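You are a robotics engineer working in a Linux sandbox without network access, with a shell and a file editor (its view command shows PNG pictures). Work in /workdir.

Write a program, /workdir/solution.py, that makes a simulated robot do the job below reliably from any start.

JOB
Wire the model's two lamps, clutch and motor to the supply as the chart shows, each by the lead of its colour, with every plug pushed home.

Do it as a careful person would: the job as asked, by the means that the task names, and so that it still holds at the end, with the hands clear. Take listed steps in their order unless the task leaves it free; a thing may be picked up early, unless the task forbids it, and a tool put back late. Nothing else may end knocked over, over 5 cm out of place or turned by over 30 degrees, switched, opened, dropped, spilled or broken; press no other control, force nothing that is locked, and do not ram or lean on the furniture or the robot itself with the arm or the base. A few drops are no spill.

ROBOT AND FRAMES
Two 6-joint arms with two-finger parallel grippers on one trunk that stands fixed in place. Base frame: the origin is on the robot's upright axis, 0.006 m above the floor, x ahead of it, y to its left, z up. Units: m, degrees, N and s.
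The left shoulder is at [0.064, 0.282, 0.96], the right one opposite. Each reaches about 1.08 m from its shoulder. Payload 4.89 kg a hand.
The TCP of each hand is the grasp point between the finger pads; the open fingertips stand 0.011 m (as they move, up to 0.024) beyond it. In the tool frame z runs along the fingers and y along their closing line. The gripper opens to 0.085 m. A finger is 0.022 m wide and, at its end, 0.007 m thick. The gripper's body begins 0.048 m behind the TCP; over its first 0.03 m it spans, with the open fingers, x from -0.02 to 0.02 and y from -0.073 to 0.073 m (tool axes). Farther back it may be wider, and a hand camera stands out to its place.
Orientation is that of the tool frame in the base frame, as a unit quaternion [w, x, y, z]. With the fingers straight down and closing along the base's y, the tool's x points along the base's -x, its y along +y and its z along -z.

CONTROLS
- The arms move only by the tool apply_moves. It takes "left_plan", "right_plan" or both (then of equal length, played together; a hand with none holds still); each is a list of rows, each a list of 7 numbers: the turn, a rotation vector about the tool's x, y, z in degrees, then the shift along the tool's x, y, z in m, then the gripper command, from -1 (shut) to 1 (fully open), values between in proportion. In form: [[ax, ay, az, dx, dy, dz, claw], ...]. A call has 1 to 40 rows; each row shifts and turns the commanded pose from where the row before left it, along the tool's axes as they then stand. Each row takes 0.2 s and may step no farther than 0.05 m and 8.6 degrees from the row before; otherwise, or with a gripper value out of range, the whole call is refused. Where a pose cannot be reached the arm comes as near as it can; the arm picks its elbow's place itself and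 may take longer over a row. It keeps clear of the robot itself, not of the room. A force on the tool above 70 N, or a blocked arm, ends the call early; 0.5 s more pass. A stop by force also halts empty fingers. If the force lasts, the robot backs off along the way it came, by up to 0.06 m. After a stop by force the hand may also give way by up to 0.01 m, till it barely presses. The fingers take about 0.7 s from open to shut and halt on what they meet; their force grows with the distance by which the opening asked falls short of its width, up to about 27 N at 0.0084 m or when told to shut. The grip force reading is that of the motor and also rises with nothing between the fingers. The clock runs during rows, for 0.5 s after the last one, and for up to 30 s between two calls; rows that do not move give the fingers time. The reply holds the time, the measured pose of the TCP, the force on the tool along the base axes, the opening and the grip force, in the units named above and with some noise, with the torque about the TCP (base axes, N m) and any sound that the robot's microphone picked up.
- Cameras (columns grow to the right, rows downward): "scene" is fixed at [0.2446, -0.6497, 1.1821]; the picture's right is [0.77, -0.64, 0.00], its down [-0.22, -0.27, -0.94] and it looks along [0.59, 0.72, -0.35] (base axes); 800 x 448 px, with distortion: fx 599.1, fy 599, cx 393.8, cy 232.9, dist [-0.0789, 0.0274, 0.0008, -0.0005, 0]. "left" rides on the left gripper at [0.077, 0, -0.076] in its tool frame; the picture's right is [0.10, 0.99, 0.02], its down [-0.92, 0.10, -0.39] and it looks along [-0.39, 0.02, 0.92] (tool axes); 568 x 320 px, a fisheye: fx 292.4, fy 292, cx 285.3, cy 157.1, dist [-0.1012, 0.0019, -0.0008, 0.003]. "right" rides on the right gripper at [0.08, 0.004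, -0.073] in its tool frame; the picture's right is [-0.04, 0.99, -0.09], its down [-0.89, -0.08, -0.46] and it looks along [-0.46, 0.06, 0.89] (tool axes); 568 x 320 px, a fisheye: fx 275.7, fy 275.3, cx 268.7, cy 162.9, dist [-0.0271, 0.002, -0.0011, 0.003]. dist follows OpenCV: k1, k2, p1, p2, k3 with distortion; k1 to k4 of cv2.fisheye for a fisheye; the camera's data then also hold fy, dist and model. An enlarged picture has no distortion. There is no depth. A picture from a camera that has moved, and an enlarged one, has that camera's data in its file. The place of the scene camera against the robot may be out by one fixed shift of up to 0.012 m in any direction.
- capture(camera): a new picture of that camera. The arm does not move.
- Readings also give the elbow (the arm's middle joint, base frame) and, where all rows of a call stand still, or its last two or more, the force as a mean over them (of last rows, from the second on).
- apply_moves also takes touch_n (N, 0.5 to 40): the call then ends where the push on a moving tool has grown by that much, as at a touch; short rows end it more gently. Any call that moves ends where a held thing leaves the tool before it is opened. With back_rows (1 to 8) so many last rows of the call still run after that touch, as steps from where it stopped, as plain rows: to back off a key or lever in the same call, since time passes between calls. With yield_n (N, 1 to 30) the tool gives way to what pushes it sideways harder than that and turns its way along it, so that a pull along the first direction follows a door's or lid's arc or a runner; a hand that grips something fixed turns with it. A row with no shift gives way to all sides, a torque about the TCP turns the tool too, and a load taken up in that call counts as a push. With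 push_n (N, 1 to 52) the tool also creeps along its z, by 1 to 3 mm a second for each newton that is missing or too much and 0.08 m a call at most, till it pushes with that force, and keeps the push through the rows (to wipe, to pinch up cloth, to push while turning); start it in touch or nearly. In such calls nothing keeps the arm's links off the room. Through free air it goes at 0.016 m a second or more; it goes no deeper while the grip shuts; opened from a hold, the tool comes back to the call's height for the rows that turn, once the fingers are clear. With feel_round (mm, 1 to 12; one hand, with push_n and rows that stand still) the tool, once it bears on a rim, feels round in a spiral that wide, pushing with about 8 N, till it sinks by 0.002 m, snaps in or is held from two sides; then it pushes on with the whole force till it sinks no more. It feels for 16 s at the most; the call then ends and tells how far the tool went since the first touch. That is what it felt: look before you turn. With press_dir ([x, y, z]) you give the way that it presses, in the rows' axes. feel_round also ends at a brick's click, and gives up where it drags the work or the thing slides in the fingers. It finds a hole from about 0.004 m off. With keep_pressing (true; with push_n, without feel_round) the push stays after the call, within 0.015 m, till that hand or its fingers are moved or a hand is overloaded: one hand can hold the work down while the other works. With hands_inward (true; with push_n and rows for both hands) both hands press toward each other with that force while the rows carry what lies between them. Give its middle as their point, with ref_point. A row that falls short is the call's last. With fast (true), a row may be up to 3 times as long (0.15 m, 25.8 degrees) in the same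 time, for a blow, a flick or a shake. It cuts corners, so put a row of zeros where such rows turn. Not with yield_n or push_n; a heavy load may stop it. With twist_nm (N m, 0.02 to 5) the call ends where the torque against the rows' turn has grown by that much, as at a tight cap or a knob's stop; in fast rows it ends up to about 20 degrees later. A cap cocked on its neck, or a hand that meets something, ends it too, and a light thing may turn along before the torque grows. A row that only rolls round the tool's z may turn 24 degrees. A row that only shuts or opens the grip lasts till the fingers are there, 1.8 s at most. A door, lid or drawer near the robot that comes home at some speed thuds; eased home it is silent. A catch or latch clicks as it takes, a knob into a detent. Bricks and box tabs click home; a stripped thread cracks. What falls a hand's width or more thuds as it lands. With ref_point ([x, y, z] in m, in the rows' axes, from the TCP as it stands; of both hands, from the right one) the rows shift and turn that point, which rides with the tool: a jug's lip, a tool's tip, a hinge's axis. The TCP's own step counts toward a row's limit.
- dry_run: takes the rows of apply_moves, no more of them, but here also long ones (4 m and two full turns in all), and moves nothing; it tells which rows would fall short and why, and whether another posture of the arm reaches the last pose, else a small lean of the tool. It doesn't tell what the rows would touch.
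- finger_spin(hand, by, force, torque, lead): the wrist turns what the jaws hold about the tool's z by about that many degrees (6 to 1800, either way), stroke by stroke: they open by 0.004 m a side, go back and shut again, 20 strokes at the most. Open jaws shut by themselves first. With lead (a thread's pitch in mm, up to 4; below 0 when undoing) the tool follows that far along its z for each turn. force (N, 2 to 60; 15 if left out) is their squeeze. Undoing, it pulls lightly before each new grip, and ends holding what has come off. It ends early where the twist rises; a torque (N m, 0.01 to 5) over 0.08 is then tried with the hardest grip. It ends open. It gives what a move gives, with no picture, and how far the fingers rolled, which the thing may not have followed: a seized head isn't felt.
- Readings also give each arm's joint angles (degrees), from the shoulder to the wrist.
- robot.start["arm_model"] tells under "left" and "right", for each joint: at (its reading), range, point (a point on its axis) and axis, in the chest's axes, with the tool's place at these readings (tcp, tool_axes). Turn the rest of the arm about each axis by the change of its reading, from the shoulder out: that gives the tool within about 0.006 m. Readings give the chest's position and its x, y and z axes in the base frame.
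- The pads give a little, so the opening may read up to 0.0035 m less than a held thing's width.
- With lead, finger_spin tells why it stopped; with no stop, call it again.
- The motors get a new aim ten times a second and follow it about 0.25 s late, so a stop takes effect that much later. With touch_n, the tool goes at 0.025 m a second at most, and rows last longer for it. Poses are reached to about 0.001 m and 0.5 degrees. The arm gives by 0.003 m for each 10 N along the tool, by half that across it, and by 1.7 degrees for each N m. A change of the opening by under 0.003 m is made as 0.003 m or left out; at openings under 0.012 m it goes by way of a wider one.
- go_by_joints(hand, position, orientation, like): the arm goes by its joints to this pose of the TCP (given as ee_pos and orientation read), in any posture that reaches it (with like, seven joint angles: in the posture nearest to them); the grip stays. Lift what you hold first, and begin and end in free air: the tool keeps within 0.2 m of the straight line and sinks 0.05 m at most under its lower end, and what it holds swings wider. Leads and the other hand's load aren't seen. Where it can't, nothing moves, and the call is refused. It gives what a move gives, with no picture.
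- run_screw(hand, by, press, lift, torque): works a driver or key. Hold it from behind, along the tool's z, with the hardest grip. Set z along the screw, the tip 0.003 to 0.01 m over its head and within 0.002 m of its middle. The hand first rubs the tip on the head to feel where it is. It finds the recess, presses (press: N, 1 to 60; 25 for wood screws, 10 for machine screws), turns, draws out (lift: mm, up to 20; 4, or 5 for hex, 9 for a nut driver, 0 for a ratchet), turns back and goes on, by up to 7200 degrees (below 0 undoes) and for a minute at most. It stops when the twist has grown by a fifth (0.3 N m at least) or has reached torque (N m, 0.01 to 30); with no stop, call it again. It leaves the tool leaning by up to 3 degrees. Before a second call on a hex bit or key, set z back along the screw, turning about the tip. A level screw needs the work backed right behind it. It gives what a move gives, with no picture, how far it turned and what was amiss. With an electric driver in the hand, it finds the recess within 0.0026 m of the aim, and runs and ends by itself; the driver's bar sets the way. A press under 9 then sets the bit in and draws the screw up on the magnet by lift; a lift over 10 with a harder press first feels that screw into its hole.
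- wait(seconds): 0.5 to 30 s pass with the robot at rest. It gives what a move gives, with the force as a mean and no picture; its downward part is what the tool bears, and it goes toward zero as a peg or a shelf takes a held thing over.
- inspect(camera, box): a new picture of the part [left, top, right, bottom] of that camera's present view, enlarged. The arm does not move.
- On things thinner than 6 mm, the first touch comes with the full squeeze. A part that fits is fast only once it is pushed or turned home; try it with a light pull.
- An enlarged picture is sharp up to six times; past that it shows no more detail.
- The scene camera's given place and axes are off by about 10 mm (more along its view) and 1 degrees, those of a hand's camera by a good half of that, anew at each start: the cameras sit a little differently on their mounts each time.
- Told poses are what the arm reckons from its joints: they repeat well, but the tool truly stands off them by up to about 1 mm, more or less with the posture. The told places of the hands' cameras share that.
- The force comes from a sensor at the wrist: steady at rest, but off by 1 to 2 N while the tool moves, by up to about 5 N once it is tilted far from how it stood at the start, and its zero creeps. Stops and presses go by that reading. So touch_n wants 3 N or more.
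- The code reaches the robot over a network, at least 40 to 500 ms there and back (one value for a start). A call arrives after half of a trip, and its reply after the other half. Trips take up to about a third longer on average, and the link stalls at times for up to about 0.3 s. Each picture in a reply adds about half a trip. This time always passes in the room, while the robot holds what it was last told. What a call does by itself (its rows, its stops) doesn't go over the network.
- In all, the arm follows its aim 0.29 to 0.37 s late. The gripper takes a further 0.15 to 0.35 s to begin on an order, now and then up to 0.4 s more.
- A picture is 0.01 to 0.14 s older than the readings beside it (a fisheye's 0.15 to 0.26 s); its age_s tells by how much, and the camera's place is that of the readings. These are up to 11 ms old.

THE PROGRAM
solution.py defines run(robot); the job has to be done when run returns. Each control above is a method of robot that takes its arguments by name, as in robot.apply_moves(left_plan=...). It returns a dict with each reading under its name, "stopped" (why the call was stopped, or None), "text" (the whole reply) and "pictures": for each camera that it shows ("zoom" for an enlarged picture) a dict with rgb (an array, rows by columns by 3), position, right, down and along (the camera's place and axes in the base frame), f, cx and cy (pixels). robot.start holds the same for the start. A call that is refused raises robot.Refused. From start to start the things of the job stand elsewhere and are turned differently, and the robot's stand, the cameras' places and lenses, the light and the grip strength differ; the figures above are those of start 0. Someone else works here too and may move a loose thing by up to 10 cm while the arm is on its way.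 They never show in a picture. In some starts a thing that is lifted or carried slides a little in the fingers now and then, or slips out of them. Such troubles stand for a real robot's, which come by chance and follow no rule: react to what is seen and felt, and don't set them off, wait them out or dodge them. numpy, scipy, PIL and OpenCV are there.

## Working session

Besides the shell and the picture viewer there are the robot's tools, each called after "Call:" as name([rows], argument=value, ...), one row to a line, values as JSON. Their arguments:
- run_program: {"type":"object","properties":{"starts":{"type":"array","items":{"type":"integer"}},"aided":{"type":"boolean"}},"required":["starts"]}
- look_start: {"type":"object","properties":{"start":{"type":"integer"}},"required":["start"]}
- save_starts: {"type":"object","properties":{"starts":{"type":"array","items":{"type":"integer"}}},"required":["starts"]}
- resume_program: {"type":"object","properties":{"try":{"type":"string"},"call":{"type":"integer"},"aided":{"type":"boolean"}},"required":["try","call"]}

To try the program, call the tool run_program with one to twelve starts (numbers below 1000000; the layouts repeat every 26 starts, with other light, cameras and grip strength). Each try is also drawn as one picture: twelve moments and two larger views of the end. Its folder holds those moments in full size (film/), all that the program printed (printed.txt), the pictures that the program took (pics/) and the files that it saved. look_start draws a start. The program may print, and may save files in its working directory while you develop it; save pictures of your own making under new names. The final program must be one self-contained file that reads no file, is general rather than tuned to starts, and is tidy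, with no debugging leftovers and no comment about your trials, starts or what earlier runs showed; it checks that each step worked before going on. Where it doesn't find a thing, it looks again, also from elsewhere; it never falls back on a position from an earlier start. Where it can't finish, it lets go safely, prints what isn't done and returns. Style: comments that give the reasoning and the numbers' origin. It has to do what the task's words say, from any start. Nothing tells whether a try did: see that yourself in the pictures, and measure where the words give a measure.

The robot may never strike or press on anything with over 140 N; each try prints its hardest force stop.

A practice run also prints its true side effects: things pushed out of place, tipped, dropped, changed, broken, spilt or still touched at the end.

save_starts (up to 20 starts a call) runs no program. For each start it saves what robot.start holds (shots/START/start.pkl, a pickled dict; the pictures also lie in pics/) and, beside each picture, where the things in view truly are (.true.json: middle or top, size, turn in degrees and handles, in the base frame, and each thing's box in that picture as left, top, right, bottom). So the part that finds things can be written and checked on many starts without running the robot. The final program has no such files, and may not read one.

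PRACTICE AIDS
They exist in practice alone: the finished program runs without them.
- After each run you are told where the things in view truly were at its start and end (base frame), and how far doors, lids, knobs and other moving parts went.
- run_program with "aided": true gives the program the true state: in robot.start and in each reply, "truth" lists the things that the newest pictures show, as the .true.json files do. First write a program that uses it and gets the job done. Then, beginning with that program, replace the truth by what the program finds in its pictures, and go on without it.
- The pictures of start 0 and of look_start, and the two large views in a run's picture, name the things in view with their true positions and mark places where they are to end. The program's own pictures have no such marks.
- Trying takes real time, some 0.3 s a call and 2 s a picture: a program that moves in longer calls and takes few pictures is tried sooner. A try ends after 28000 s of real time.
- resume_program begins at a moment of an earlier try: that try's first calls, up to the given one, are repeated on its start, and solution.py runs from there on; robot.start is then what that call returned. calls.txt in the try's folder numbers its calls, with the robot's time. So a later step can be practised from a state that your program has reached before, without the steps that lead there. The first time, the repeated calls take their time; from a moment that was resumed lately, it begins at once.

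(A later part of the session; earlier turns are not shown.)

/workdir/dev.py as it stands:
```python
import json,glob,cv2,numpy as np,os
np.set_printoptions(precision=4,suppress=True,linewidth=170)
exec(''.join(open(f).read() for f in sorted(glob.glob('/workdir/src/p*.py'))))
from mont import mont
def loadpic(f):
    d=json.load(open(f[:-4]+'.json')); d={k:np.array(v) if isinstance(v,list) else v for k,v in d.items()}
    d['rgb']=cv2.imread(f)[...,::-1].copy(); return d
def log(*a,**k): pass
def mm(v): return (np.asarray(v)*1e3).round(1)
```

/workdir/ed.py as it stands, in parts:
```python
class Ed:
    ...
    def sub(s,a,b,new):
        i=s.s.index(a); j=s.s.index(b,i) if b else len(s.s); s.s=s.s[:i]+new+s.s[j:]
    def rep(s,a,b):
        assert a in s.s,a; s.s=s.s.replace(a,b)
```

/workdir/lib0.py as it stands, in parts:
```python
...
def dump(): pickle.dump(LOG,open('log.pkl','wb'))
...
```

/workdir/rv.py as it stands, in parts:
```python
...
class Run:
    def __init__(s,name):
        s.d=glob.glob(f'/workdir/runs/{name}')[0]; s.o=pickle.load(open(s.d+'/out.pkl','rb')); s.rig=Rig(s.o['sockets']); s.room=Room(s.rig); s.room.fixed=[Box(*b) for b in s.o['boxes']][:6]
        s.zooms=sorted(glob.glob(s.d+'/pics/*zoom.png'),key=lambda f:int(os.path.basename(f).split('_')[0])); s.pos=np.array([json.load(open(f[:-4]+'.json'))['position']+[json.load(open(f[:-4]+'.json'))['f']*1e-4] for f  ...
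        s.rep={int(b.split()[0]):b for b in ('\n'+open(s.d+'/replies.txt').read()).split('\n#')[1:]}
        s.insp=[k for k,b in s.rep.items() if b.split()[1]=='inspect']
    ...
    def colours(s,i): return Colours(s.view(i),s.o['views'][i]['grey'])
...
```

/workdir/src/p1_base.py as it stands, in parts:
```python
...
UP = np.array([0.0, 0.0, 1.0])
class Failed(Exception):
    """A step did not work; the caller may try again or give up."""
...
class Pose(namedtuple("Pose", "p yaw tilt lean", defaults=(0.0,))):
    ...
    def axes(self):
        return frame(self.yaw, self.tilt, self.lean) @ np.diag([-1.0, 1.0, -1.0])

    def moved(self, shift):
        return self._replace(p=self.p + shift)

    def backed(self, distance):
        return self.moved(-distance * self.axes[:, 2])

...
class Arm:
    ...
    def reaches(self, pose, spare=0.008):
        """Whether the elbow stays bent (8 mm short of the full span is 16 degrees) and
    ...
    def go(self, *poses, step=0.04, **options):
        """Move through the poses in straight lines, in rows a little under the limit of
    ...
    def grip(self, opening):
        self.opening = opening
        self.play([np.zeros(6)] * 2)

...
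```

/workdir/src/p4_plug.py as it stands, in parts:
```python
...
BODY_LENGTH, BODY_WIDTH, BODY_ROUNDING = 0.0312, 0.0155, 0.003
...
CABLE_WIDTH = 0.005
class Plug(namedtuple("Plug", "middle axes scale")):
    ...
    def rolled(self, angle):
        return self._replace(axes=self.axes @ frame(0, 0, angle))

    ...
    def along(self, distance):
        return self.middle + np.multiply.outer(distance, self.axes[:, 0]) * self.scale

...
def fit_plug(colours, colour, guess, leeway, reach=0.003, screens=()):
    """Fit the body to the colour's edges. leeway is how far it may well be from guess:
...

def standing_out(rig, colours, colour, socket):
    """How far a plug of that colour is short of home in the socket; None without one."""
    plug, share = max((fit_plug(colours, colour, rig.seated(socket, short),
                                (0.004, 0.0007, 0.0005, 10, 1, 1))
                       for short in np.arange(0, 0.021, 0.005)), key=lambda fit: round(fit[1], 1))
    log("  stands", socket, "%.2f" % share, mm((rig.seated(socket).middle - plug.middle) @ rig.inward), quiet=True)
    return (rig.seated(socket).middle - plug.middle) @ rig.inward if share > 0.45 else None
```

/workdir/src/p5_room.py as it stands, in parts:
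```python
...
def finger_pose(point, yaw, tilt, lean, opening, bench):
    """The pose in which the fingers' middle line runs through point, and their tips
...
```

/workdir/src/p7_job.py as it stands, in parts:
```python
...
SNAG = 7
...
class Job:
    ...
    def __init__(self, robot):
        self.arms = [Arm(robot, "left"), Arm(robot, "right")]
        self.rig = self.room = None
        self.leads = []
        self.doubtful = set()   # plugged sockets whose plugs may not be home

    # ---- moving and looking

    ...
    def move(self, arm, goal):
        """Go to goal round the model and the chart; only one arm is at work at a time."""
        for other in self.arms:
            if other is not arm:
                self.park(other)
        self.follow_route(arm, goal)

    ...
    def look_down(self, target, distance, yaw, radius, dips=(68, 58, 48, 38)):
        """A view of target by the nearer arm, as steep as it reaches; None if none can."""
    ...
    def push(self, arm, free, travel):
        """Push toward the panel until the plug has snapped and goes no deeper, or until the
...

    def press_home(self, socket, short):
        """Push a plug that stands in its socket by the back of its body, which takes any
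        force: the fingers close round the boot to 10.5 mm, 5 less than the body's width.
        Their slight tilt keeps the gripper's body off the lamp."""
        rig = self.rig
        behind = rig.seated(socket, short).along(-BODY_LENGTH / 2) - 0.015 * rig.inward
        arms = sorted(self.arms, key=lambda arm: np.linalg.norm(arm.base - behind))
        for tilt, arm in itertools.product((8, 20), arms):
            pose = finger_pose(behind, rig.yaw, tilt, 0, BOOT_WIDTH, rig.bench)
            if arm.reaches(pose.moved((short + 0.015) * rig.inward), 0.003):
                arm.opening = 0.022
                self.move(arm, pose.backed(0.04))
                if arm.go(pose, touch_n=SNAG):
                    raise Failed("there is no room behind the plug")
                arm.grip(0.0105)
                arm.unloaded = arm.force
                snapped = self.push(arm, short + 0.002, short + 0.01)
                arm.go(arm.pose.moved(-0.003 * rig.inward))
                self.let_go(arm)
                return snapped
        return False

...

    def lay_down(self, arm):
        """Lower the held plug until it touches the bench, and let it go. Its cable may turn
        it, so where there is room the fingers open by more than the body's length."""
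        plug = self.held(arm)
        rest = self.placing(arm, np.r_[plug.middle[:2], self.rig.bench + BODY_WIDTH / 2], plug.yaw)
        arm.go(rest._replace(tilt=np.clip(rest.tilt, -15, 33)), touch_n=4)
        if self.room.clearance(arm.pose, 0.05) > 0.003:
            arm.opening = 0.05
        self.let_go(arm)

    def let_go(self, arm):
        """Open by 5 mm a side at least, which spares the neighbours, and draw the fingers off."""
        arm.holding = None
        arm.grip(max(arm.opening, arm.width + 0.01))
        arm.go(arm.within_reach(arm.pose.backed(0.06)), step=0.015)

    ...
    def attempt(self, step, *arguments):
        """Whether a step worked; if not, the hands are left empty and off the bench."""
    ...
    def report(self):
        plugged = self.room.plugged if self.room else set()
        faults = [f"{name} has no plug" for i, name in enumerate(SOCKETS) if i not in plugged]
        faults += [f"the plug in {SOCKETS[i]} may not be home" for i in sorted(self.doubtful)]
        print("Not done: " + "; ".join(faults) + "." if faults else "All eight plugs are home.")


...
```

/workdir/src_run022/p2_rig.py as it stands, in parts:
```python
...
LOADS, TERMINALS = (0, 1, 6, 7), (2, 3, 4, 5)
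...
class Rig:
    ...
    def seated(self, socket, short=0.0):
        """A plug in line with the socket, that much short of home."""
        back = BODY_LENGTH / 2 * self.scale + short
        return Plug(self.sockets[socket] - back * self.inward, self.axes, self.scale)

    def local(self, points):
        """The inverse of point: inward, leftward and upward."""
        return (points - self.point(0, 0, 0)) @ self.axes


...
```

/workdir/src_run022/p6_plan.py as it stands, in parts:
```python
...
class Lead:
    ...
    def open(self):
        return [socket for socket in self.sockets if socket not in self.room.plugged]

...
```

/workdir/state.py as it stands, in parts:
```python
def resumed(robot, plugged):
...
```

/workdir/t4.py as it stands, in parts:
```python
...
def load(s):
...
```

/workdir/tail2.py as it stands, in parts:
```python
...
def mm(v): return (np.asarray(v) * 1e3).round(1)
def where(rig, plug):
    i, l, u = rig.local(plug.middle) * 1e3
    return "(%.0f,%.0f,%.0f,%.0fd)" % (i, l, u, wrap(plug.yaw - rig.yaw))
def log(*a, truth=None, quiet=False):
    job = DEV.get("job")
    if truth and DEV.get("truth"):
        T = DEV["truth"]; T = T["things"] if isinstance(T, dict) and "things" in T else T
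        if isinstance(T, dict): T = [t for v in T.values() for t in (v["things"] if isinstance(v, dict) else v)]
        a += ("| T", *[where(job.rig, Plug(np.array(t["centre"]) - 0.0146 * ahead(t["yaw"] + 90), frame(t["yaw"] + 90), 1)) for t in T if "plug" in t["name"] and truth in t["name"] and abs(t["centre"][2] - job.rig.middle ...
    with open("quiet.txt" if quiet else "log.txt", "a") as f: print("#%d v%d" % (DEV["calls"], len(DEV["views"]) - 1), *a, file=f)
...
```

Call:
run_program(starts=[417,443,469,495,421,447,433,459,438,424,430,436])

```text
start 417: the program ran to its end; ended at 816 s after 384 calls; force stops 0; side effects: none; picture: runs/026_start417/film.png
truly, at the start (base frame, m): red lead middle [0.916, 0.448, 0.737]; red plug middle [1.029, 0.43, 0.742], turned -125.0 degrees; red plug middle [1.024, 0.369, 0.742], turned -114.0 degrees; yellow lead middle [0.918, 0.249, 0.783]; yellow plug middle [1.026, 0.241, 0.744], turned -101.0 degrees; blue lead middle [0.747, -0.364, 0.737]; blue plug middle [0.869, -0.346, 0.742], turned -86.0 degrees; blue plug middle [0.863, -0.423, 0.742], turned -114.0 degrees; green lead middle [0.63, -0.515, 0.737]; green plug middle [0.675, -0.398, 0.742], turned -43.0 degrees; green plug middle [0.766, -0.475, 0.742], turned -65.0 degrees
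truly, at the end (base frame, m): red lead middle [0.723, 0.108, 0.748]; red plug middle [0.844, 0.194, 0.763], turned -96.0 degrees; red plug middle [0.821, -0.004, 0.763], turned -97.0 degrees; yellow lead middle [0.793, -0.002, 0.767]; yellow plug middle [0.813, -0.048, 0.763], turned -97.0 degrees; yellow plug middle [0.834, 0.111, 0.763], turned -96.0 degrees; blue lead middle [0.718, -0.051, 0.759]; blue plug middle [0.802, -0.163, 0.763], turned -97.0 degrees; blue plug middle [0.824, 0.041, 0.763], turned -97.0 degrees; green lead middle [0.705, -0.155, 0.749]; green plug middle [0.792, -0.246, 0.763], turned -97.0 degrees; green plug middle [0.81, -0.093, 0.763], turned -97.0 degrees
All eight plugs are home.
home 8 t 816.4

start 443: the program ran to its end; ended at 646 s after 245 calls; force stops 0; side effects: none; picture: runs/026_start443/film.png
truly, at the start (base frame, m): red lead middle [0.916, 0.448, 0.737]; red plug middle [1.029, 0.43, 0.742], turned -125.0 degrees; red plug middle [1.024, 0.369, 0.742], turned -114.0 degrees; yellow lead middle [0.918, 0.249, 0.783]; yellow plug middle [1.026, 0.241, 0.744], turned -101.0 degrees; yellow plug middle [0.987, 0.192, 0.742], turned -93.0 degrees; blue lead middle [0.747, -0.364, 0.737]; blue plug middle [0.869, -0.346, 0.742], turned -86.0 degrees; blue plug middle [0.863, -0.423, 0.742], turned -114.0 degrees; green lead middle [0.63, -0.515, 0.737]; green plug middle [0.675, -0.398, 0.742], turned -43.0 degrees; green plug middle [0.766, -0.475, 0.742], turned -65.0 degrees
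truly, at the end (base frame, m): red lead middle [0.737, 0.108, 0.758]; red plug middle [0.821, -0.004, 0.763], turned -97.0 degrees; red plug middle [0.844, 0.194, 0.763], turned -97.0 degrees; yellow lead middle [0.783, 0.038, 0.747]; yellow plug middle [0.834, 0.111, 0.763], turned -89.0 degrees; yellow plug middle [0.816, -0.048, 0.763], turned 40.0 degrees; blue lead middle [0.72, -0.05, 0.76]; blue plug middle [0.802, -0.163, 0.763], turned -97.0 degrees; blue plug middle [0.826, 0.041, 0.763], turned -97.0 degrees; green lead middle [0.705, -0.155, 0.749]; green plug middle [0.792, -0.246, 0.763], turned -97.0 degrees; green plug middle [0.81, -0.093, 0.763], turned -97.0 degrees
All eight plugs are home.
home 8 t 645.5

start 469: the program ran to its end; ended at 619 s after 251 calls; force stops 0; side effects: none; picture: runs/026_start469/film.png
truly, at the start (base frame, m): red lead middle [0.916, 0.449, 0.737]; red plug middle [1.029, 0.43, 0.742], turned -125.0 degrees; red plug middle [1.024, 0.369, 0.742], turned -114.0 degrees; yellow lead middle [0.918, 0.249, 0.783]; yellow plug middle [1.026, 0.242, 0.744], turned -101.0 degrees; yellow plug middle [0.987, 0.192, 0.742], turned -93.0 degrees; blue lead middle [0.747, -0.364, 0.737]; blue plug middle [0.869, -0.346, 0.742], turned -86.0 degrees; blue plug middle [0.863, -0.423, 0.742], turned -114.0 degrees; green lead middle [0.63, -0.514, 0.737]; green plug middle [0.675, -0.398, 0.742], turned -43.0 degrees; green plug middle [0.766, -0.475, 0.742], turned -65.0 degrees
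truly, at the end (base frame, m): red lead middle [0.737, 0.108, 0.758]; red plug middle [0.821, -0.003, 0.763], turned -97.0 degrees; red plug middle [0.844, 0.194, 0.763], turned -96.0 degrees; yellow lead middle [0.783, 0.04, 0.747]; yellow plug middle [0.834, 0.111, 0.763], turned -86.0 degrees; yellow plug middle [0.816, -0.048, 0.763], turned 96.0 degrees; blue lead middle [0.719, -0.051, 0.76]; blue plug middle [0.802, -0.163, 0.763], turned -97.0 degrees; blue plug middle [0.826, 0.041, 0.764], turned -97.0 degrees; green lead middle [0.705, -0.154, 0.749]; green plug middle [0.792, -0.246, 0.763], turned -97.0 degrees; green plug middle [0.81, -0.093, 0.763], turned -97.0 degrees
All eight plugs are home.
home 8 t 619.2

start 495: the program ran to its end; ended at 1095 s after 472 calls; force stops 0; side effects: none; picture: runs/026_start495/film.png
truly, at the start (base frame, m): red lead middle [0.916, 0.448, 0.737]; red plug middle [1.029, 0.43, 0.742], turned -125.0 degrees; red plug middle [1.024, 0.369, 0.742], turned -114.0 degrees; yellow lead middle [0.918, 0.249, 0.783]; yellow plug middle [1.026, 0.241, 0.744], turned -101.0 degrees; blue lead middle [0.747, -0.364, 0.737]; blue plug middle [0.869, -0.346, 0.742], turned -86.0 degrees; blue plug middle [0.863, -0.423, 0.742], turned -114.0 degrees; green lead middle [0.63, -0.515, 0.737]; green plug middle [0.675, -0.398, 0.742], turned -43.0 degrees; green plug middle [0.766, -0.475, 0.742], turned -65.0 degrees
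truly, at the end (base frame, m): red lead middle [0.736, 0.108, 0.759]; red plug middle [0.818, -0.003, 0.763], turned -98.0 degrees; red plug middle [0.844, 0.194, 0.763], turned -96.0 degrees; yellow lead middle [0.781, 0.014, 0.756]; yellow plug middle [0.834, 0.111, 0.763], turned -96.0 degrees; yellow plug middle [0.815, -0.048, 0.763], turned 71.0 degrees; blue lead middle [0.721, -0.05, 0.76]; blue plug middle [0.802, -0.163, 0.763], turned -97.0 degrees; blue plug middle [0.826, 0.041, 0.763], turned -96.0 degrees; green lead middle [0.705, -0.156, 0.749]; green plug middle [0.792, -0.246, 0.763], turned -97.0 degrees; green plug middle [0.81, -0.093, 0.763], turned -97.0 degrees
All eight plugs are home.
home 8 t 1095.1

start 421: the program ran to its end; ended at 828 s after 312 calls; force stops 0; side effects: none; picture: runs/026_start421/film.png
truly, at the start (base frame, m): red lead middle [0.808, 0.383, 0.734]; red plug middle [0.902, 0.464, 0.738], turned -61.0 degrees; red plug middle [0.925, 0.422, 0.738], turned -61.0 degrees; yellow lead middle [0.784, 0.301, 0.737]; yellow plug middle [0.879, 0.358, 0.738], turned -89.0 degrees; yellow plug middle [0.917, 0.262, 0.738], turned -100.0 degrees; blue lead middle [0.915, -0.304, 0.734]; blue plug middle [0.954, -0.2, 0.738], turned -59.0 degrees; blue plug middle [1.025, -0.231, 0.738], turned -61.0 degrees; green lead middle [0.882, -0.359, 0.735]; green plug middle [0.996, -0.372, 0.738], turned -122.0 degrees; green plug middle [0.991, -0.435, 0.738], turned -117.0 degrees
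truly, at the end (base frame, m): red lead middle [0.77, 0.113, 0.746]; red plug middle [0.833, 0.207, 0.759], turned -90.0 degrees; red plug middle [0.831, 0.007, 0.759], turned -91.0 degrees; yellow lead middle [0.751, 0.017, 0.746]; yellow plug middle [0.831, 0.123, 0.759], turned -91.0 degrees; yellow plug middle [0.829, -0.036, 0.759], turned -91.0 degrees; blue lead middle [0.755, -0.055, 0.752]; blue plug middle [0.828, -0.152, 0.759], turned -91.0 degrees; blue plug middle [0.831, 0.051, 0.759], turned -91.0 degrees; green lead middle [0.731, -0.156, 0.747]; green plug middle [0.827, -0.236, 0.759], turned -91.0 degrees; green plug middle [0.829, -0.08, 0.759], turned -91.0 degrees
The yellow lead: the fingers do not hold the plug.
All eight plugs are home.
home 8 t 827.4

start 447: the program ran to its end; ended at 738 s after 295 calls; force stops 0; side effects: none; picture: runs/026_start447/film.png
truly, at the start (base frame, m): red lead middle [0.808, 0.383, 0.734]; red plug middle [0.902, 0.464, 0.738], turned -61.0 degrees; red plug middle [0.925, 0.422, 0.738], turned -61.0 degrees; yellow lead middle [0.784, 0.301, 0.737]; yellow plug middle [0.879, 0.358, 0.738], turned -89.0 degrees; yellow plug middle [0.917, 0.262, 0.738], turned -100.0 degrees; blue lead middle [0.915, -0.304, 0.734]; blue plug middle [0.954, -0.2, 0.738], turned -59.0 degrees; blue plug middle [1.025, -0.231, 0.738], turned -61.0 degrees; green lead middle [0.882, -0.359, 0.735]; green plug middle [0.996, -0.372, 0.738], turned -122.0 degrees; green plug middle [0.991, -0.435, 0.738], turned -117.0 degrees
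truly, at the end (base frame, m): red lead middle [0.776, 0.109, 0.748]; red plug middle [0.833, 0.207, 0.759], turned -90.0 degrees; red plug middle [0.831, 0.007, 0.759], turned -91.0 degrees; yellow lead middle [0.755, 0.019, 0.746]; yellow plug middle [0.832, 0.123, 0.759], turned -91.0 degrees; yellow plug middle [0.83, -0.036, 0.759], turned -91.0 degrees; blue lead middle [0.753, -0.045, 0.755]; blue plug middle [0.831, 0.051, 0.759], turned -91.0 degrees; blue plug middle [0.828, -0.152, 0.759], turned -91.0 degrees; green lead middle [0.784, -0.176, 0.751]; green plug middle [0.829, -0.08, 0.759], turned -90.0 degrees; green plug middle [0.827, -0.236, 0.759], turned -91.0 degrees
The red lead: the plug sits badly in the fingers.
The yellow lead: the plug did not come along.
All eight plugs are home.
home 8 t 738.4

start 433: the program ran to its end; ended at 733 s after 274 calls; force stops 0; side effects: none; picture: runs/026_start433/film.png
truly, at the start (base frame, m): red lead middle [0.835, 0.327, 0.739]; red plug middle [0.964, 0.349, 0.744], turned -90.0 degrees; red plug middle [0.947, 0.277, 0.744], turned -94.0 degrees; yellow lead middle [0.647, 0.301, 0.739]; yellow plug middle [0.762, 0.377, 0.744], turned -68.0 degrees; yellow plug middle [0.763, 0.228, 0.744], turned -111.0 degrees; blue lead middle [0.863, -0.352, 0.74]; blue plug middle [0.972, -0.29, 0.744], turned -71.0 degrees; blue plug middle [0.984, -0.336, 0.744], turned -71.0 degrees; green lead middle [0.815, -0.364, 0.743]; green plug middle [0.931, -0.403, 0.744], turned -122.0 degrees; green plug middle [0.909, -0.449, 0.744], turned -120.0 degrees
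truly, at the end (base frame, m): red lead middle [0.725, 0.07, 0.761]; red plug middle [0.823, -0.029, 0.765], turned -90.0 degrees; red plug middle [0.82, 0.17, 0.765], turned -89.0 degrees; yellow lead middle [0.726, 0.002, 0.752]; yellow plug middle [0.824, -0.074, 0.765], turned -89.0 degrees; yellow plug middle [0.821, 0.086, 0.765], turned -89.0 degrees; blue lead middle [0.741, -0.104, 0.751]; blue plug middle [0.825, -0.189, 0.765], turned -89.0 degrees; blue plug middle [0.822, 0.016, 0.765], turned 149.0 degrees; green lead middle [0.775, -0.199, 0.754]; green plug middle [0.824, -0.119, 0.765], turned -89.0 degrees; green plug middle [0.827, -0.273, 0.765], turned -89.0 degrees
All eight plugs are home.
home 8 t 732.3

start 459: the program ran to its end; ended at 699 s after 277 calls; force stops 0; side effects: none; picture: runs/026_start459/film.png
truly, at the start (base frame, m): red lead middle [0.835, 0.327, 0.739]; red plug middle [0.964, 0.349, 0.744], turned -90.0 degrees; red plug middle [0.947, 0.277, 0.744], turned -94.0 degrees; yellow lead middle [0.647, 0.301, 0.739]; yellow plug middle [0.762, 0.377, 0.744], turned -68.0 degrees; yellow plug middle [0.763, 0.228, 0.744], turned -111.0 degrees; blue lead middle [0.863, -0.352, 0.74]; blue plug middle [0.972, -0.29, 0.744], turned -71.0 degrees; blue plug middle [0.984, -0.336, 0.744], turned -71.0 degrees; green lead middle [0.815, -0.364, 0.743]; green plug middle [0.931, -0.403, 0.744], turned -122.0 degrees; green plug middle [0.909, -0.449, 0.744], turned -120.0 degrees
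truly, at the end (base frame, m): red lead middle [0.725, 0.07, 0.76]; red plug middle [0.823, -0.029, 0.765], turned -89.0 degrees; red plug middle [0.82, 0.17, 0.765], turned -89.0 degrees; yellow lead middle [0.726, 0.003, 0.751]; yellow plug middle [0.824, -0.074, 0.765], turned -89.0 degrees; yellow plug middle [0.821, 0.086, 0.765], turned -89.0 degrees; blue lead middle [0.76, -0.102, 0.754]; blue plug middle [0.825, -0.189, 0.765], turned -90.0 degrees; blue plug middle [0.822, 0.015, 0.765], turned -89.0 degrees; green lead middle [0.769, -0.213, 0.757]; green plug middle [0.824, -0.119, 0.765], turned -89.0 degrees; green plug middle [0.827, -0.273, 0.765], turned -89.0 degrees
All eight plugs are home.
home 8 t 699.3

start 438: the program ran to its end; ended at 642 s after 262 calls; force stops 0; side effects: none; picture: runs/026_start438/film.png
truly, at the start (base frame, m): red lead middle [0.884, 0.286, 0.738]; red plug middle [0.998, 0.367, 0.743], turned -64.0 degrees; red plug middle [1.003, 0.255, 0.743], turned -79.0 degrees; yellow lead middle [0.664, 0.219, 0.74]; yellow plug middle [0.788, 0.234, 0.743], turned -74.0 degrees; yellow plug middle [0.771, 0.247, 0.743], turned -75.0 degrees; blue lead middle [0.798, -0.395, 0.738]; blue plug middle [0.904, -0.333, 0.743], turned -71.0 degrees; blue plug middle [0.92, -0.378, 0.743], turned -71.0 degrees; green lead middle [0.738, -0.41, 0.74]; green plug middle [0.87, -0.431, 0.743], turned -108.0 degrees; green plug middle [0.834, -0.463, 0.743], turned -99.0 degrees
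truly, at the end (base frame, m): red lead middle [0.724, 0.088, 0.761]; red plug middle [0.812, 0.189, 0.764], turned -94.0 degrees; red plug middle [0.795, -0.01, 0.764], turned -94.0 degrees; yellow lead middle [0.704, 0.034, 0.75]; yellow plug middle [0.791, -0.053, 0.764], turned -95.0 degrees; yellow plug middle [0.805, 0.106, 0.764], turned -95.0 degrees; blue lead middle [0.713, -0.052, 0.761]; blue plug middle [0.799, 0.033, 0.764], turned -95.0 degrees; blue plug middle [0.781, -0.169, 0.764], turned -95.0 degrees; green lead middle [0.737, -0.189, 0.754]; green plug middle [0.787, -0.097, 0.764], turned -95.0 degrees; green plug middle [0.774, -0.253, 0.764], turned -95.0 degrees
All eight plugs are home.
home 8 t 641.6

start 424: the program ran to its end; ended at 628 s after 243 calls; force stops 0; side effects: none; picture: runs/026_start424/film.png
truly, at the start (base frame, m): red lead middle [0.836, 0.176, 0.735]; red plug middle [0.951, 0.158, 0.74], turned -117.0 degrees; red plug middle [0.95, 0.12, 0.74], turned -108.0 degrees; yellow lead middle [0.694, 0.015, 0.734]; yellow plug middle [0.822, 0.033, 0.74], turned -86.0 degrees; yellow plug middle [0.79, -0.068, 0.74], turned -123.0 degrees; blue lead middle [0.711, -0.572, 0.735]; blue plug middle [0.828, -0.647, 0.74], turned -134.0 degrees; blue plug middle [0.732, -0.689, 0.74], turned -139.0 degrees; green lead middle [0.693, -0.72, 0.735]; green plug middle [0.83, -0.701, 0.74], turned -92.0 degrees; green plug middle [0.782, -0.808, 0.74], turned -111.0 degrees
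truly, at the end (base frame, m): red lead middle [0.773, -0.17, 0.758]; red plug middle [0.876, -0.084, 0.761], turned -103.0 degrees; red plug middle [0.829, -0.278, 0.761], turned -103.0 degrees; yellow lead middle [0.745, -0.224, 0.745]; yellow plug middle [0.819, -0.321, 0.76], turned -104.0 degrees; yellow plug middle [0.856, -0.165, 0.761], turned -103.0 degrees; blue lead middle [0.753, -0.301, 0.747]; blue plug middle [0.791, -0.434, 0.761], turned -104.0 degrees; blue plug middle [0.839, -0.236, 0.761], turned 79.0 degrees; green lead middle [0.71, -0.403, 0.757]; green plug middle [0.808, -0.364, 0.761], turned -104.0 degrees; green plug middle [0.772, -0.515, 0.761], turned -104.0 degrees
The blue lead: the plug sits badly in the fingers.
All eight plugs are home.
home 8 t 628.2

start 430: the program ran to its end; ended at 650 s after 236 calls; force stops 0; side effects: none; picture: runs/026_start430/film.png
truly, at the start (base frame, m): red lead middle [0.918, 0.211, 0.734]; red plug middle [1.026, 0.28, 0.738], turned -77.0 degrees; red plug middle [1.046, 0.159, 0.738], turned -100.0 degrees; yellow lead middle [0.704, 0.166, 0.734]; yellow plug middle [0.827, 0.188, 0.738], turned -101.0 degrees; yellow plug middle [0.803, 0.065, 0.738], turned -125.0 degrees; blue lead middle [0.656, -0.367, 0.734]; blue plug middle [0.727, -0.492, 0.738], turned -129.0 degrees; blue plug middle [0.68, -0.44, 0.739], turned -138.0 degrees; green lead middle [0.589, -0.703, 0.736]; green plug middle [0.713, -0.654, 0.738], turned -66.0 degrees; green plug middle [0.668, -0.639, 0.738], turned -42.0 degrees
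truly, at the end (base frame, m): red lead middle [0.729, -0.091, 0.753]; red plug middle [0.829, 0.003, 0.759], turned -100.0 degrees; red plug middle [0.793, -0.194, 0.759], turned -101.0 degrees; yellow lead middle [0.707, -0.144, 0.748]; yellow plug middle [0.785, -0.237, 0.759], turned -100.0 degrees; yellow plug middle [0.814, -0.08, 0.759], turned -100.0 degrees; blue lead middle [0.678, -0.23, 0.743]; blue plug middle [0.801, -0.152, 0.759], turned -100.0 degrees; blue plug middle [0.764, -0.351, 0.759], turned -100.0 degrees; green lead middle [0.65, -0.336, 0.744]; green plug middle [0.777, -0.279, 0.759], turned -100.0 degrees; green plug middle [0.749, -0.434, 0.759], turned -101.0 degrees
All eight plugs are home.
home 8 t 649.6

start 436: the program ran to its end; ended at 588 s after 255 calls; force stops 0; side effects: none; picture: runs/026_start436/film.png
truly, at the start (base frame, m): red lead middle [0.926, 0.25, 0.745]; red plug middle [1.016, 0.324, 0.75], turned -60.0 degrees; red plug middle [1.064, 0.206, 0.75], turned -104.0 degrees; yellow lead middle [0.646, 0.22, 0.745]; yellow plug middle [0.757, 0.251, 0.75], turned -52.0 degrees; yellow plug middle [0.752, 0.207, 0.75], turned -126.0 degrees; blue lead middle [0.671, -0.27, 0.745]; blue plug middle [0.776, -0.31, 0.75], turned -130.0 degrees; blue plug middle [0.77, -0.356, 0.75], turned -129.0 degrees; green lead middle [0.747, -0.49, 0.745]; green plug middle [0.883, -0.502, 0.75], turned -108.0 degrees; green plug middle [0.826, -0.585, 0.75], turned -117.0 degrees
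truly, at the end (base frame, m): red lead middle [0.768, 0.074, 0.767]; red plug middle [0.854, 0.174, 0.771], turned -95.0 degrees; red plug middle [0.837, -0.025, 0.771], turned -95.0 degrees; yellow lead middle [0.749, 0.015, 0.757]; yellow plug middle [0.833, -0.069, 0.771], turned -95.0 degrees; yellow plug middle [0.847, 0.09, 0.771], turned -95.0 degrees; blue lead middle [0.75, -0.076, 0.759]; blue plug middle [0.823, -0.184, 0.771], turned -95.0 degrees; blue plug middle [0.84, 0.018, 0.771], turned -95.0 degrees; green lead middle [0.757, -0.159, 0.756]; green plug middle [0.829, -0.112, 0.771], turned -95.0 degrees; green plug middle [0.816, -0.268, 0.771], turned -95.0 degrees
All eight plugs are home.
home 8 t 587.8
```

```bash
cd /workdir; for s in 417 495; do echo == $s; sort -s -t' ' -k1.2,1n runs/026_start$s/log.txt <(grep stands runs/026_start$s/quiet.txt | awk '$6>1.2') | grep -E "take|wipe|still|push|press|SOUND|stands|rim|felt" | tail -n +5 | cut -c1-150; done; python3 - <<'E'
import glob,os
from PIL import Image
sheet=Image.new('RGB',(1400,700))
for c,s in enumerate((417,495)):
    z=sorted(glob.glob('/workdir/runs/026_start%d/pics/*_zoom.png'%s),key=lambda p:int(os.path.basename(p).split('_')[0]))
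    sheet.paste(Image.open(z[-2]).convert('RGB').rotate(180).resize((700,700),Image.LANCZOS),(700*c,0))
sheet.save('/workdir/sheet.png')
E
```

```text
== 417
#97 v14  take l 292.0 c0.2/3.9 t14 l0 w16 -> [-75. 560.]
#110 v16  take l 439.0 c1.8/2.7 t20 l0 w16 -> 1
#118 v18  wipe 1 [ 0.   0.8 -0.6]
#122 v20  wipe 1 [ 0.   0.8 -0.6]
#126 v22  still there
#131 v22  push 4.3/14s 2.8/16 2.7/25 True
#140 v24  take l 364.0 c0.0/0.7 t20 l0 w16 -> 4
#155 v26  push 19.6/-5 6.2/20 5.7/28 4.5/33 3.2/36 -0.2/34 False
#163 v27  press 4 4.1
#163 v27   stands 4 0.98 4.1
#173 v27  push 14.1/0 8.3/11 8.0/20 8.0/26 7.8/35 7.5/42 7.2/50 6.9/56 False
#182 v28  press 4 4.6
#182 v28   stands 4 0.99 4.6
#193 v28  push 14.6/0 8.5/10 8.2/18 7.7/27 7.4/35 7.2/40 6.9/48 6.4/55 5.9/61s True
#202 v29  press 4 4.2
#202 v29   stands 4 0.98 4.2
#213 v29  push 14.2/0 8.3/10 7.9/18 7.6/25 7.3/35 6.3/38 6.1/47 5.9/53 5.5/62 False
#225 v31  take l 208.0 c0.8/1.6 t27 l0 w16 -> 3
#235 v33  rim 0.9
#236 v33  felt [17.1  0.2 -0. ]
#239 v33  push 2.4/20s 2.3/29 True
#248 v35  take l 256.0 c0.0/0.7 t20 l0 w16 -> 0
#258 v37  rim 1.1
#259 v37  felt [18.8  0.4 -0. ]
#261 v37  push 2.7/12s 2.3/21 True
#271 v39  take r -315.0 c0.9/2.3 t14 l12 w16 -> 6
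#286 v41  push 2.0/20s 1.2/26 1.0/35 True
#295 v43  take r -332.0 c0.0/0.7 t20 l0 w16 -> 2
#305 v45  rim 1.8
#306 v45  felt [18.5  0.3  0.2]
#311 v45  push 12.7/1 4.8/17 4.3/24 3.3/29 2.1/35 -1.3/33 False
#319 v46  press 2 2.0
#319 v46   stands 2 1.00 2.0
#329 v46  push 12.0/0 8.6/13 8.4/20 8.3/28 7.9/37 7.3/42 7.1/51 6.8/59 False
#338 v47   stands 2 1.00 2.0
#344 v49  press 2 2.1
#344 v49   stands 2 1.00 2.1
#344 v49   stands 4 0.98 2.4
#355 v49  push 12.1/0 8.4/11 8.1/19 7.7/27 7.2/35 7.1/44 6.8/52 6.4/58 False
#361 v49  press 4 2.4
#372 v49  push 12.4/0 8.7/11 8.3/18 7.8/26 7.4/35 7.2/40 6.8/50 6.4/56 False
#381 v50   stands 2 1.00 1.9
#381 v50   stands 4 1.00 1.8
== 495
#69 v7  take r -421.0 c0.0/0.7 t20 l0 w15 -> 5
#81 v9  push 1.7/11s 1.4/19 True
#96 v14  take l 291.0 c0.2/3.9 t14 l0 w15 -> [-75. 560.]
#109 v16  take l 559.0 c0.0/0.8 t20 l0 w15 -> 1
#122 v18  push 0.9/17s 0.6/25 True
#131 v20  take l 236.0 c0.0/0.8 t20 l0 w15 -> 4
#144 v22  push 3.5/11s 2.0/15 2.0/25 True
#153 v24  take l 421.0 c0.0/1.0 t20 l0 w15 -> 0
#163 v26  rim 2.2
#164 v26  felt [18.1 -0.5  0.3]
#167 v26  push 1.7/18s 1.7/29 True
#176 v28  take l 428.0 c0.0/0.8 t20 l0 w15 -> 3
#186 v30  rim 1.4
#187 v30  felt [19.8 -0.5  0.1]
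#194 v30  push 11.4/0 4.6/18 3.5/24 3.4/33 3.1/41 2.6/47 1.5/53 -1.3/54s True
#205 v32  take r -315.0 c0.9/2.3 t14 l12 w15 -> 6
#219 v34  push 2.9/15s 2.0/22 1.9/29 True
#228 v36  take r -332.0 c0.0/0.7 t20 l0 w15 -> 2
#238 v38  rim 2.5
#239 v38  felt [16.5 -0.4 -0.6]
#243 v38  push 1.0/24s 1.0/32 True
#251 v39  press 1 2.4
#251 v39   stands 1 1.00 2.4
#262 v39  push 12.4/0 5.6/4 5.3/12 5.1/19 4.7/30 4.6/40 4.4/45 4.2/54 3.9/62 False
#271 v40   stands 1 1.00 1.7
#275 v41  press 3 2.4
#275 v41   stands 3 1.00 2.4
#286 v41  push 12.4/0 8.8/13 8.6/20 7.7/28 7.5/36 7.0/43 6.7/50 6.3/58 False
#295 v42  press 3 2.2
#295 v42   stands 3 1.00 2.2
#306 v42  push 12.2/0 9.5/14 9.0/24 8.5/28 8.2/39 7.7/47 7.4/52 6.9/62 False
#315 v43  press 3 2.0
#315 v43   stands 3 1.00 2.0
#326 v43  push 12.0/0 9.1/13 8.9/20 8.1/29 7.7/36 7.4/44 7.0/51 6.9/58 False
#339 v45  press 1 2.2
#339 v45   stands 1 1.00 2.2
#350 v45  push 12.2/0 6.1/5 5.7/15 5.6/22 5.3/31 5.2/40 4.8/46 4.6/54 4.3/64 False
#359 v46   stands 1 1.00 1.8
#362 v47  press 3 2.1
#362 v47   stands 3 1.00 2.1
#373 v47  push 12.1/0 8.0/11 7.6/20 7.1/27 6.7/37 6.4/43 6.1/51 5.6/58 False
#382 v48  press 3 2.0
#382 v48   stands 3 1.00 2.0
#393 v48  push 12.0/0 8.8/13 8.5/19 7.9/28 7.7/36 7.5/46 7.1/52 6.6/61 False
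#402 v49  press 3 2.3
#402 v49   stands 3 1.00 2.3
#413 v49  push 12.3/0 8.7/13 8.4/22 7.7/28 7.5/36 7.2/45 6.7/52 6.3/59 False
#426 v51  press 1 2.3
#426 v51   stands 1 1.00 2.3
#437 v51  push 12.3/0 6.1/5 5.7/11 5.3/20 5.0/29 4.9/38 4.6/45 4.4/54 4.1/61 False
#446 v52   stands 1 1.00 1.7
#449 v53  press 3 2.1
#449 v53   stands 3 0.99 2.1
#460 v53  push 12.1/0 8.7/13 8.4/20 7.8/29 7.6/36 7.1/44 6.8/50 6.5/58 False
#469 v54   stands 3 0.99 1.9
```

View /workdir/sheet.png

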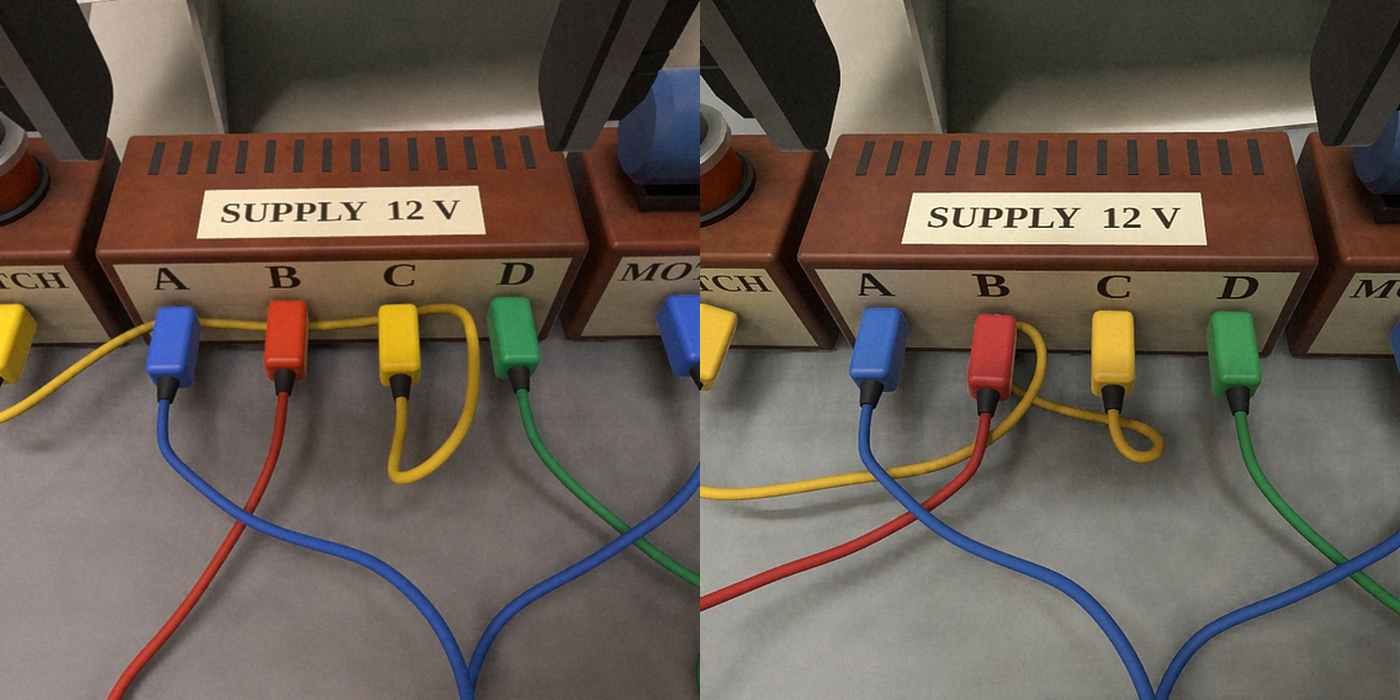

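```bash
cd /workdir && cat > t33.py <<'E'
from rv import *
from multiprocessing import Pool
col=dict(enumerate('red yellow blue red yellow green blue green'.split()))
def so(rig,colours,colour,socket):
    fit=functools.partial(fit_plug,colours,colour)
    plug,share=max((fit(rig.seated(socket,0).rolled(r),(0.004,0.0007,LZ,15,1,1)) for r in (0,-30,30)),key=lambda f:round(f[1],2))
    roll=np.degrees(np.arctan2(plug.axes[2,1],plug.axes[2,2]))
    return (rig.seated(socket).middle-plug.middle)@rig.inward*1e3,share,roll,(plug.middle-rig.seated(socket).middle)[2]*1e3
def one(d):
    global LZ
    r=Run(d[5:]); out={}
    for i,v in enumerate(r.o['views']):
        p=v['picture']
        for g in ((0,1),(2,3,4,5),(6,7)):
            t=np.mean([r.rig.seated(s).middle for s in g],0)
            if np.linalg.norm(np.array(p['position'])+0.24*np.array(p['along'])-t)<0.016 and len(v['home'])==8:
                for s in g: out[s]=i
    res=np.full((8,6),np.nan)
    for s,i in out.items():
        c=r.colours(i); LZ=0.0005; a=so(r.rig,c,col[s],s); LZ=0.00005; b=so(r.rig,c,col[s],s)
        old=fit_plug(c,col[s],r.rig.seated(s),(0.004,0.0007,0.0005,10,1,1))[0]
        res[s]=(*a,b[0],(r.rig.seated(s).middle-old.middle)@r.rig.inward*1e3)
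    return res
D=[d for d in sorted(glob.glob('runs/01[6-9]_*')+glob.glob('runs/02[016]_*')) if os.path.exists(d+'/out.pkl')]
R=np.array(Pool(4).map(one,D)); pickle.dump((D,R),open('/tmp/so.pkl','wb'))
bad=np.zeros(R.shape[:2],bool)
for d,s in (('417',2),('417',4),('495',3)): bad[D.index('runs/026_start'+d),s]=True
for k,n in ((5,'old'),(0,'rolled'),(4,'rolled, height fixed')):
    v=R[...,k][~bad]; v=v[~np.isnan(v)]
    print(n,len(v),v.mean().round(2),v.std().round(2),np.sort(v)[-8:].round(1),'pinched',R[...,k][bad].round(1),'by socket',np.nanmean(np.where(bad,np.nan,R[...,k]),0).round(1))
E
OMP_NUM_THREADS=1 python3 t33.py
```

```text
old 437 -0.25 0.57 [1.2 1.2 1.3 1.3 1.3 1.4 1.6 1.7] pinched [1.9 1.8 1.9] by socket [-0.6  0.1 -0.3 -0.4 -0.1 -0.2 -0.2 -0.3]
rolled 437 -0.25 0.57 [1.2 1.2 1.3 1.3 1.3 1.4 1.6 1.7] pinched [1.9 1.8 2.3] by socket [-0.6  0.1 -0.2 -0.5 -0.1 -0.2 -0.2 -0.3]
rolled, height fixed 437 -0.59 0.59 [0.9 0.9 1.  1.1 1.1 1.2 1.2 1.3] pinched [1.7 1.3 0.8] by socket [-0.9 -0.7 -0.3 -0.9 -0.8 -0.4 -0.3 -0.3]
```

```bash
cd /workdir && python3 - <<'E'
import pickle,numpy as np
D,R=pickle.load(open('/tmp/so.pkl','rb'))
bad=np.zeros(R.shape[:2],bool)
for d,s in (('417',2),('417',4),('495',3)): bad[D.index('runs/026_start'+d),s]=True
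for k,n in ((5,'old'),(0,'rolled'),(4,'rolled, height fixed')):
    V=R[...,k].copy()
    for g in ((0,1),(2,3,4,5),(6,7)): V[:,g]-=V[:,g].min(1,keepdims=True)
    v=np.where(bad,np.nan,V)
    print(n,np.nanpercentile(v,[75,95]).round(2),np.sort(v[~np.isnan(v)])[-10:].round(1),'pinched',V[bad].round(1))
for i,j in np.argwhere(v>0.9): print(D[i][5:],j,v[i,j].round(1),R[i,j,:4].round(1))
E
```

```text
old [0.51 1.29] [1.7 1.7 1.7 1.9 1.9 2.  2.  2.1 2.3 2.7] pinched [2.9 2.8 2.5]
rolled [0.51 1.26] [1.6 1.6 1.7 1.7 1.9 1.9 1.9 2.1 2.3 2.7] pinched [2.9 2.8 2.9]
rolled, height fixed [0.49 1.12] [1.6 1.7 1.7 1.7 1.7 1.8 1.9 2.  2.1 2.6] pinched [2.9 2.5 1.9]
016_start108 1 1.1 [0.9 1.  2.8 0.8]
016_start110 0 1.2 [ 0.6  1.  -2.7  0.3]
016_start113 2 1.6 [ 0.9  1.  -0.8  0.1]
016_start113 4 0.9 [1.  1.  6.6 1.3]
016_start114 2 2.1 [ 1.2  1.  14.3  0.4]
016_start114 5 1.1 [0.3 1.  3.5 0.3]
016_start115 2 1.1 [-0.   1.  10.9  0. ]
016_start116 5 1.7 [0.7 1.  3.2 0.3]
017_start117 6 1.1 [ 0.6  1.   8.  -0. ]
017_start118 2 1.8 [ 0.9  1.  -2.2  0. ]
017_start119 1 1.1 [-0.4  1.   9.5  0.7]
017_start119 4 1.0 [0.3 1.  8.2 0.7]
017_start120 2 1.7 [ 0.6  1.  -1.2  0.2]
017_start120 5 1.1 [-0.   1.   1.9  0.2]
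017_start121 4 1.2 [1.4 1.  3.8 0.7]
017_start121 6 1.1 [ 1.2  1.  -1.2  0.3]
017_start122 1 1.3 [0.8 1.  5.9 0.8]
017_start122 2 1.2 [ 0.5  1.   8.9 -0.1]
017_start122 6 0.9 [ 1.3  1.   0.9 -0. ]
017_start123 5 1.2 [0.6 1.  2.8 0.4]
017_start124 5 1.9 [1.2 1.  4.8 0.2]
018_start104 5 1.7 [-0.3  1.   3.4  0.2]
018_start107 1 1.1 [1.2 1.  8.6 1.9]
018_start125 0 1.2 [ 0.1  1.  -8.6  0.6]
018_start125 2 1.6 [ 0.4  1.  -3.4  0.3]
018_start125 3 1.0 [ 1.   1.  -8.2  2.1]
018_start126 2 2.6 [ 1.3  1.  -1.6  0.1]
018_start126 5 1.1 [-0.2  1.   0.8  0.2]
018_start127 1 1.3 [1.3 1.  7.7 1. ]
018_start129 4 1.4 [1.6 1.  6.6 1.2]
020_start209 3 1.7 [ 0.9  1.  -5.9  0.3]
020_start224 2 1.0 [-0.1  1.  -2.8  0.2]
021_start239 2 1.0 [-0.3  1.  -1.2  0.1]
021_start251 5 2.0 [0.5 1.  0.7 0. ]
026_start421 1 1.6 [0.6 1.  8.6 0.8]
026_start421 5 1.1 [-0.   1.   2.8  0.2]
026_start433 2 0.9 [-0.6  1.  -1.8  0.1]
026_start436 5 1.2 [-0.2  1.   2.3  0.1]
```

```bash
cd /workdir && python3 - <<'E'
from ed import Ed
with Ed('src/p4_plug.py') as e:
    e.sub('def standing_out(','    log("  stands"','''def standing_out(rig, colours, colour, socket):
    """How far a plug of that colour is short of home in the socket; None without one.
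    The round pin sets the plug's height, but lets it roll."""
    guesses = (rig.seated(socket, short).rolled(roll)
               for short in np.arange(0, 0.021, 0.005) for roll in (0, -30, 30))
    plug, share = max((fit_plug(colours, colour, guess, (0.004, 0.0007, 0.00005, 15, 1, 1))
                       for guess in guesses), key=lambda fit: round(20 * fit[1]))
''')
with Ed('src/p7_job.py') as e:
    e.rep('''        self.doubtful = set()   # plugged sockets whose plugs may not be home
''','''        self.doubtful = set()   # plugged sockets whose plugs may not be home
        self.presses = [0] * 8  # how often each plug was pressed from behind
''')
    e.sub('    def press_home(','    def lay_down(','''    def straddle(self, point, tilts, opening, travel):
        """Lower open fingers to a point before the panel, at the first of the tilts with
        which an arm can go on inward by travel; gives that arm."""
        rig = self.rig
        arms = sorted(self.arms, key=lambda arm: np.linalg.norm(arm.base - point))
        for tilt, arm in itertools.product(tilts, arms):
            pose = finger_pose(point, rig.yaw, tilt, 0, opening, rig.bench)
            if arm.reaches(pose.moved(travel * rig.inward), 0.003):
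                arm.opening = opening
                self.move(arm, pose.backed(0.05))
                if arm.go(pose, touch_n=SNAG):
                    raise Failed("there is no room for the fingers by the plug")
                return arm
        raise Failed("the plug is out of reach")

    def rake(self, socket, way):
        """Run the fingertips along the panel on both sides of a plug, from twice its half
        width before it to as far beyond, to draw out a cable that is pinched behind it.
        Their corners lead by 12 mm, and so stay half a millimetre off the panel."""
        inward = self.rig.inward
        start = self.rig.sockets[socket] - 0.0225 * inward - BODY_WIDTH * way
        arm = self.straddle(start, (20, 33), 0.026, 0.01)
        close = arm.pose.moved(0.01 * inward)
        arm.go(close, close.moved((2 * BODY_WIDTH + CABLE_WIDTH / 2) * way), touch_n=30)
        log(" rake", socket, way[2], mm(self.rig.local(arm.p)), arm.force @ self.rig.axes)
        self.let_go(arm)

    def press_home(self, socket, short):
        """Push a plug that stands in its socket by the back of its body, which takes any
        force: the fingers close round the boot to 10.5 mm, 5 less than the body's width.
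        Their slight tilt keeps the gripper's body off the lamp."""
        inward = self.rig.inward
        behind = self.rig.seated(socket, short).along(-BODY_LENGTH / 2) - 0.015 * inward
        arm = self.straddle(behind, (8, 20), 0.022, short + 0.015)
        arm.grip(0.0105)
        arm.unloaded = arm.force
        self.push(arm, short + 0.002, short + 0.01)
        arm.go(arm.pose.moved(-0.003 * inward))
        self.let_go(arm)

    def gaps(self, sockets):
        """How far the plugs in these sockets stand out; a socket whose plug is gone counts
        as open again. The arm's error of about 1 mm shifts all of one picture alike, so
        within that range the deepest plug is taken as the zero."""
        rig, shorts = self.rig, {}
        target = np.mean([rig.seated(socket).middle for socket in sockets], axis=0)
        colours = self.look_down(target, 0.24, 0, 0.12, (58, 48, 38))
        if colours is None:
            raise Failed("the sockets cannot be looked at")
        for lead in self.leads:
            for socket in self.room.plugged.intersection(sockets, lead.sockets):
                short = standing_out(rig, colours, lead.colour, socket)
                if short is None:
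                    self.room.plugged.remove(socket)
                    lead.last_seen = [rig.seated(socket, 0.05).middle]
                else:
                    shorts[socket] = short
        zero = np.clip(min(shorts.values(), default=0), -0.0015, 0.0005)
        return {socket: max(short - zero, 0) for socket, short in shorts.items()}

    def check(self, sockets):
        """Press home what has not snapped or stands out by 1 mm, three times the scatter
        within a picture. A pressed plug may read 1.5 mm, as one that is rolled does. A gap
        that a cable would fill is raked first, downward and upward by turns."""
        for last_look in (False, False, True):
            loose = {socket: gap for socket, gap in self.gaps(sockets).items()
                     if gap > 0.0015 or not self.presses[socket]
                     and (gap > 0.001 or socket in self.doubtful)}
            self.doubtful = self.doubtful.difference(sockets).union(loose)
            if last_look or not loose:
                return
            for socket, gap in loose.items():
                log(" press", socket, mm(gap))
                if gap < CABLE_WIDTH + 0.001:
                    self.attempt(self.rake, socket, UP if self.presses[socket] % 2 else -UP)
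                self.presses[socket] += self.attempt(self.press_home, socket, gap)

''')
E
python3 mkstate.py 026_start417 | head -1; cat > tail4.py <<'E'


def _run(robot):
    job = resumed(robot, range(8))
    job.check(TERMINALS); job.report()
E
./build.sh tail2.py state.py tail4.py
```

```text
miss 9.226468578082188e-05 yaw -6.79896413295252 scale 1.0000455728238802
```

Call:
resume_program(try="026_start417", call=384)

```text
start 417: the program ran to its end; ended at 911 s after 49 calls; force stops 0; side effects: none; picture: runs/027_start417/film.png
truly, at the start (base frame, m): red lead middle [0.916, 0.448, 0.737]; red plug middle [1.029, 0.43, 0.742], turned -125.0 degrees; red plug middle [1.024, 0.369, 0.742], turned -114.0 degrees; yellow lead middle [0.918, 0.249, 0.783]; yellow plug middle [1.026, 0.241, 0.744], turned -101.0 degrees; blue lead middle [0.747, -0.364, 0.737]; blue plug middle [0.869, -0.346, 0.742], turned -86.0 degrees; blue plug middle [0.863, -0.423, 0.742], turned -114.0 degrees; green lead middle [0.63, -0.515, 0.737]; green plug middle [0.675, -0.398, 0.742], turned -43.0 degrees; green plug middle [0.766, -0.475, 0.742], turned -65.0 degrees
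truly, at the end (base frame, m): red lead middle [0.723, 0.108, 0.748]; red plug middle [0.844, 0.194, 0.763], turned -96.0 degrees; red plug middle [0.821, -0.004, 0.763], turned -97.0 degrees; yellow lead middle [0.793, 0.0, 0.758]; yellow plug middle [0.816, -0.048, 0.763], turned -97.0 degrees; yellow plug middle [0.834, 0.111, 0.763], turned -96.0 degrees; blue lead middle [0.719, -0.051, 0.759]; blue plug middle [0.802, -0.163, 0.763], turned -97.0 degrees; blue plug middle [0.826, 0.041, 0.763], turned -97.0 degrees; green lead middle [0.705, -0.155, 0.749]; green plug middle [0.792, -0.246, 0.763], turned -97.0 degrees; green plug middle [0.81, -0.093, 0.763], turned -97.0 degrees; wiring chart middle [1.051, -0.106, 0.919], turned -89.0 degrees
All eight plugs are home.
home 8 t 910.5
```

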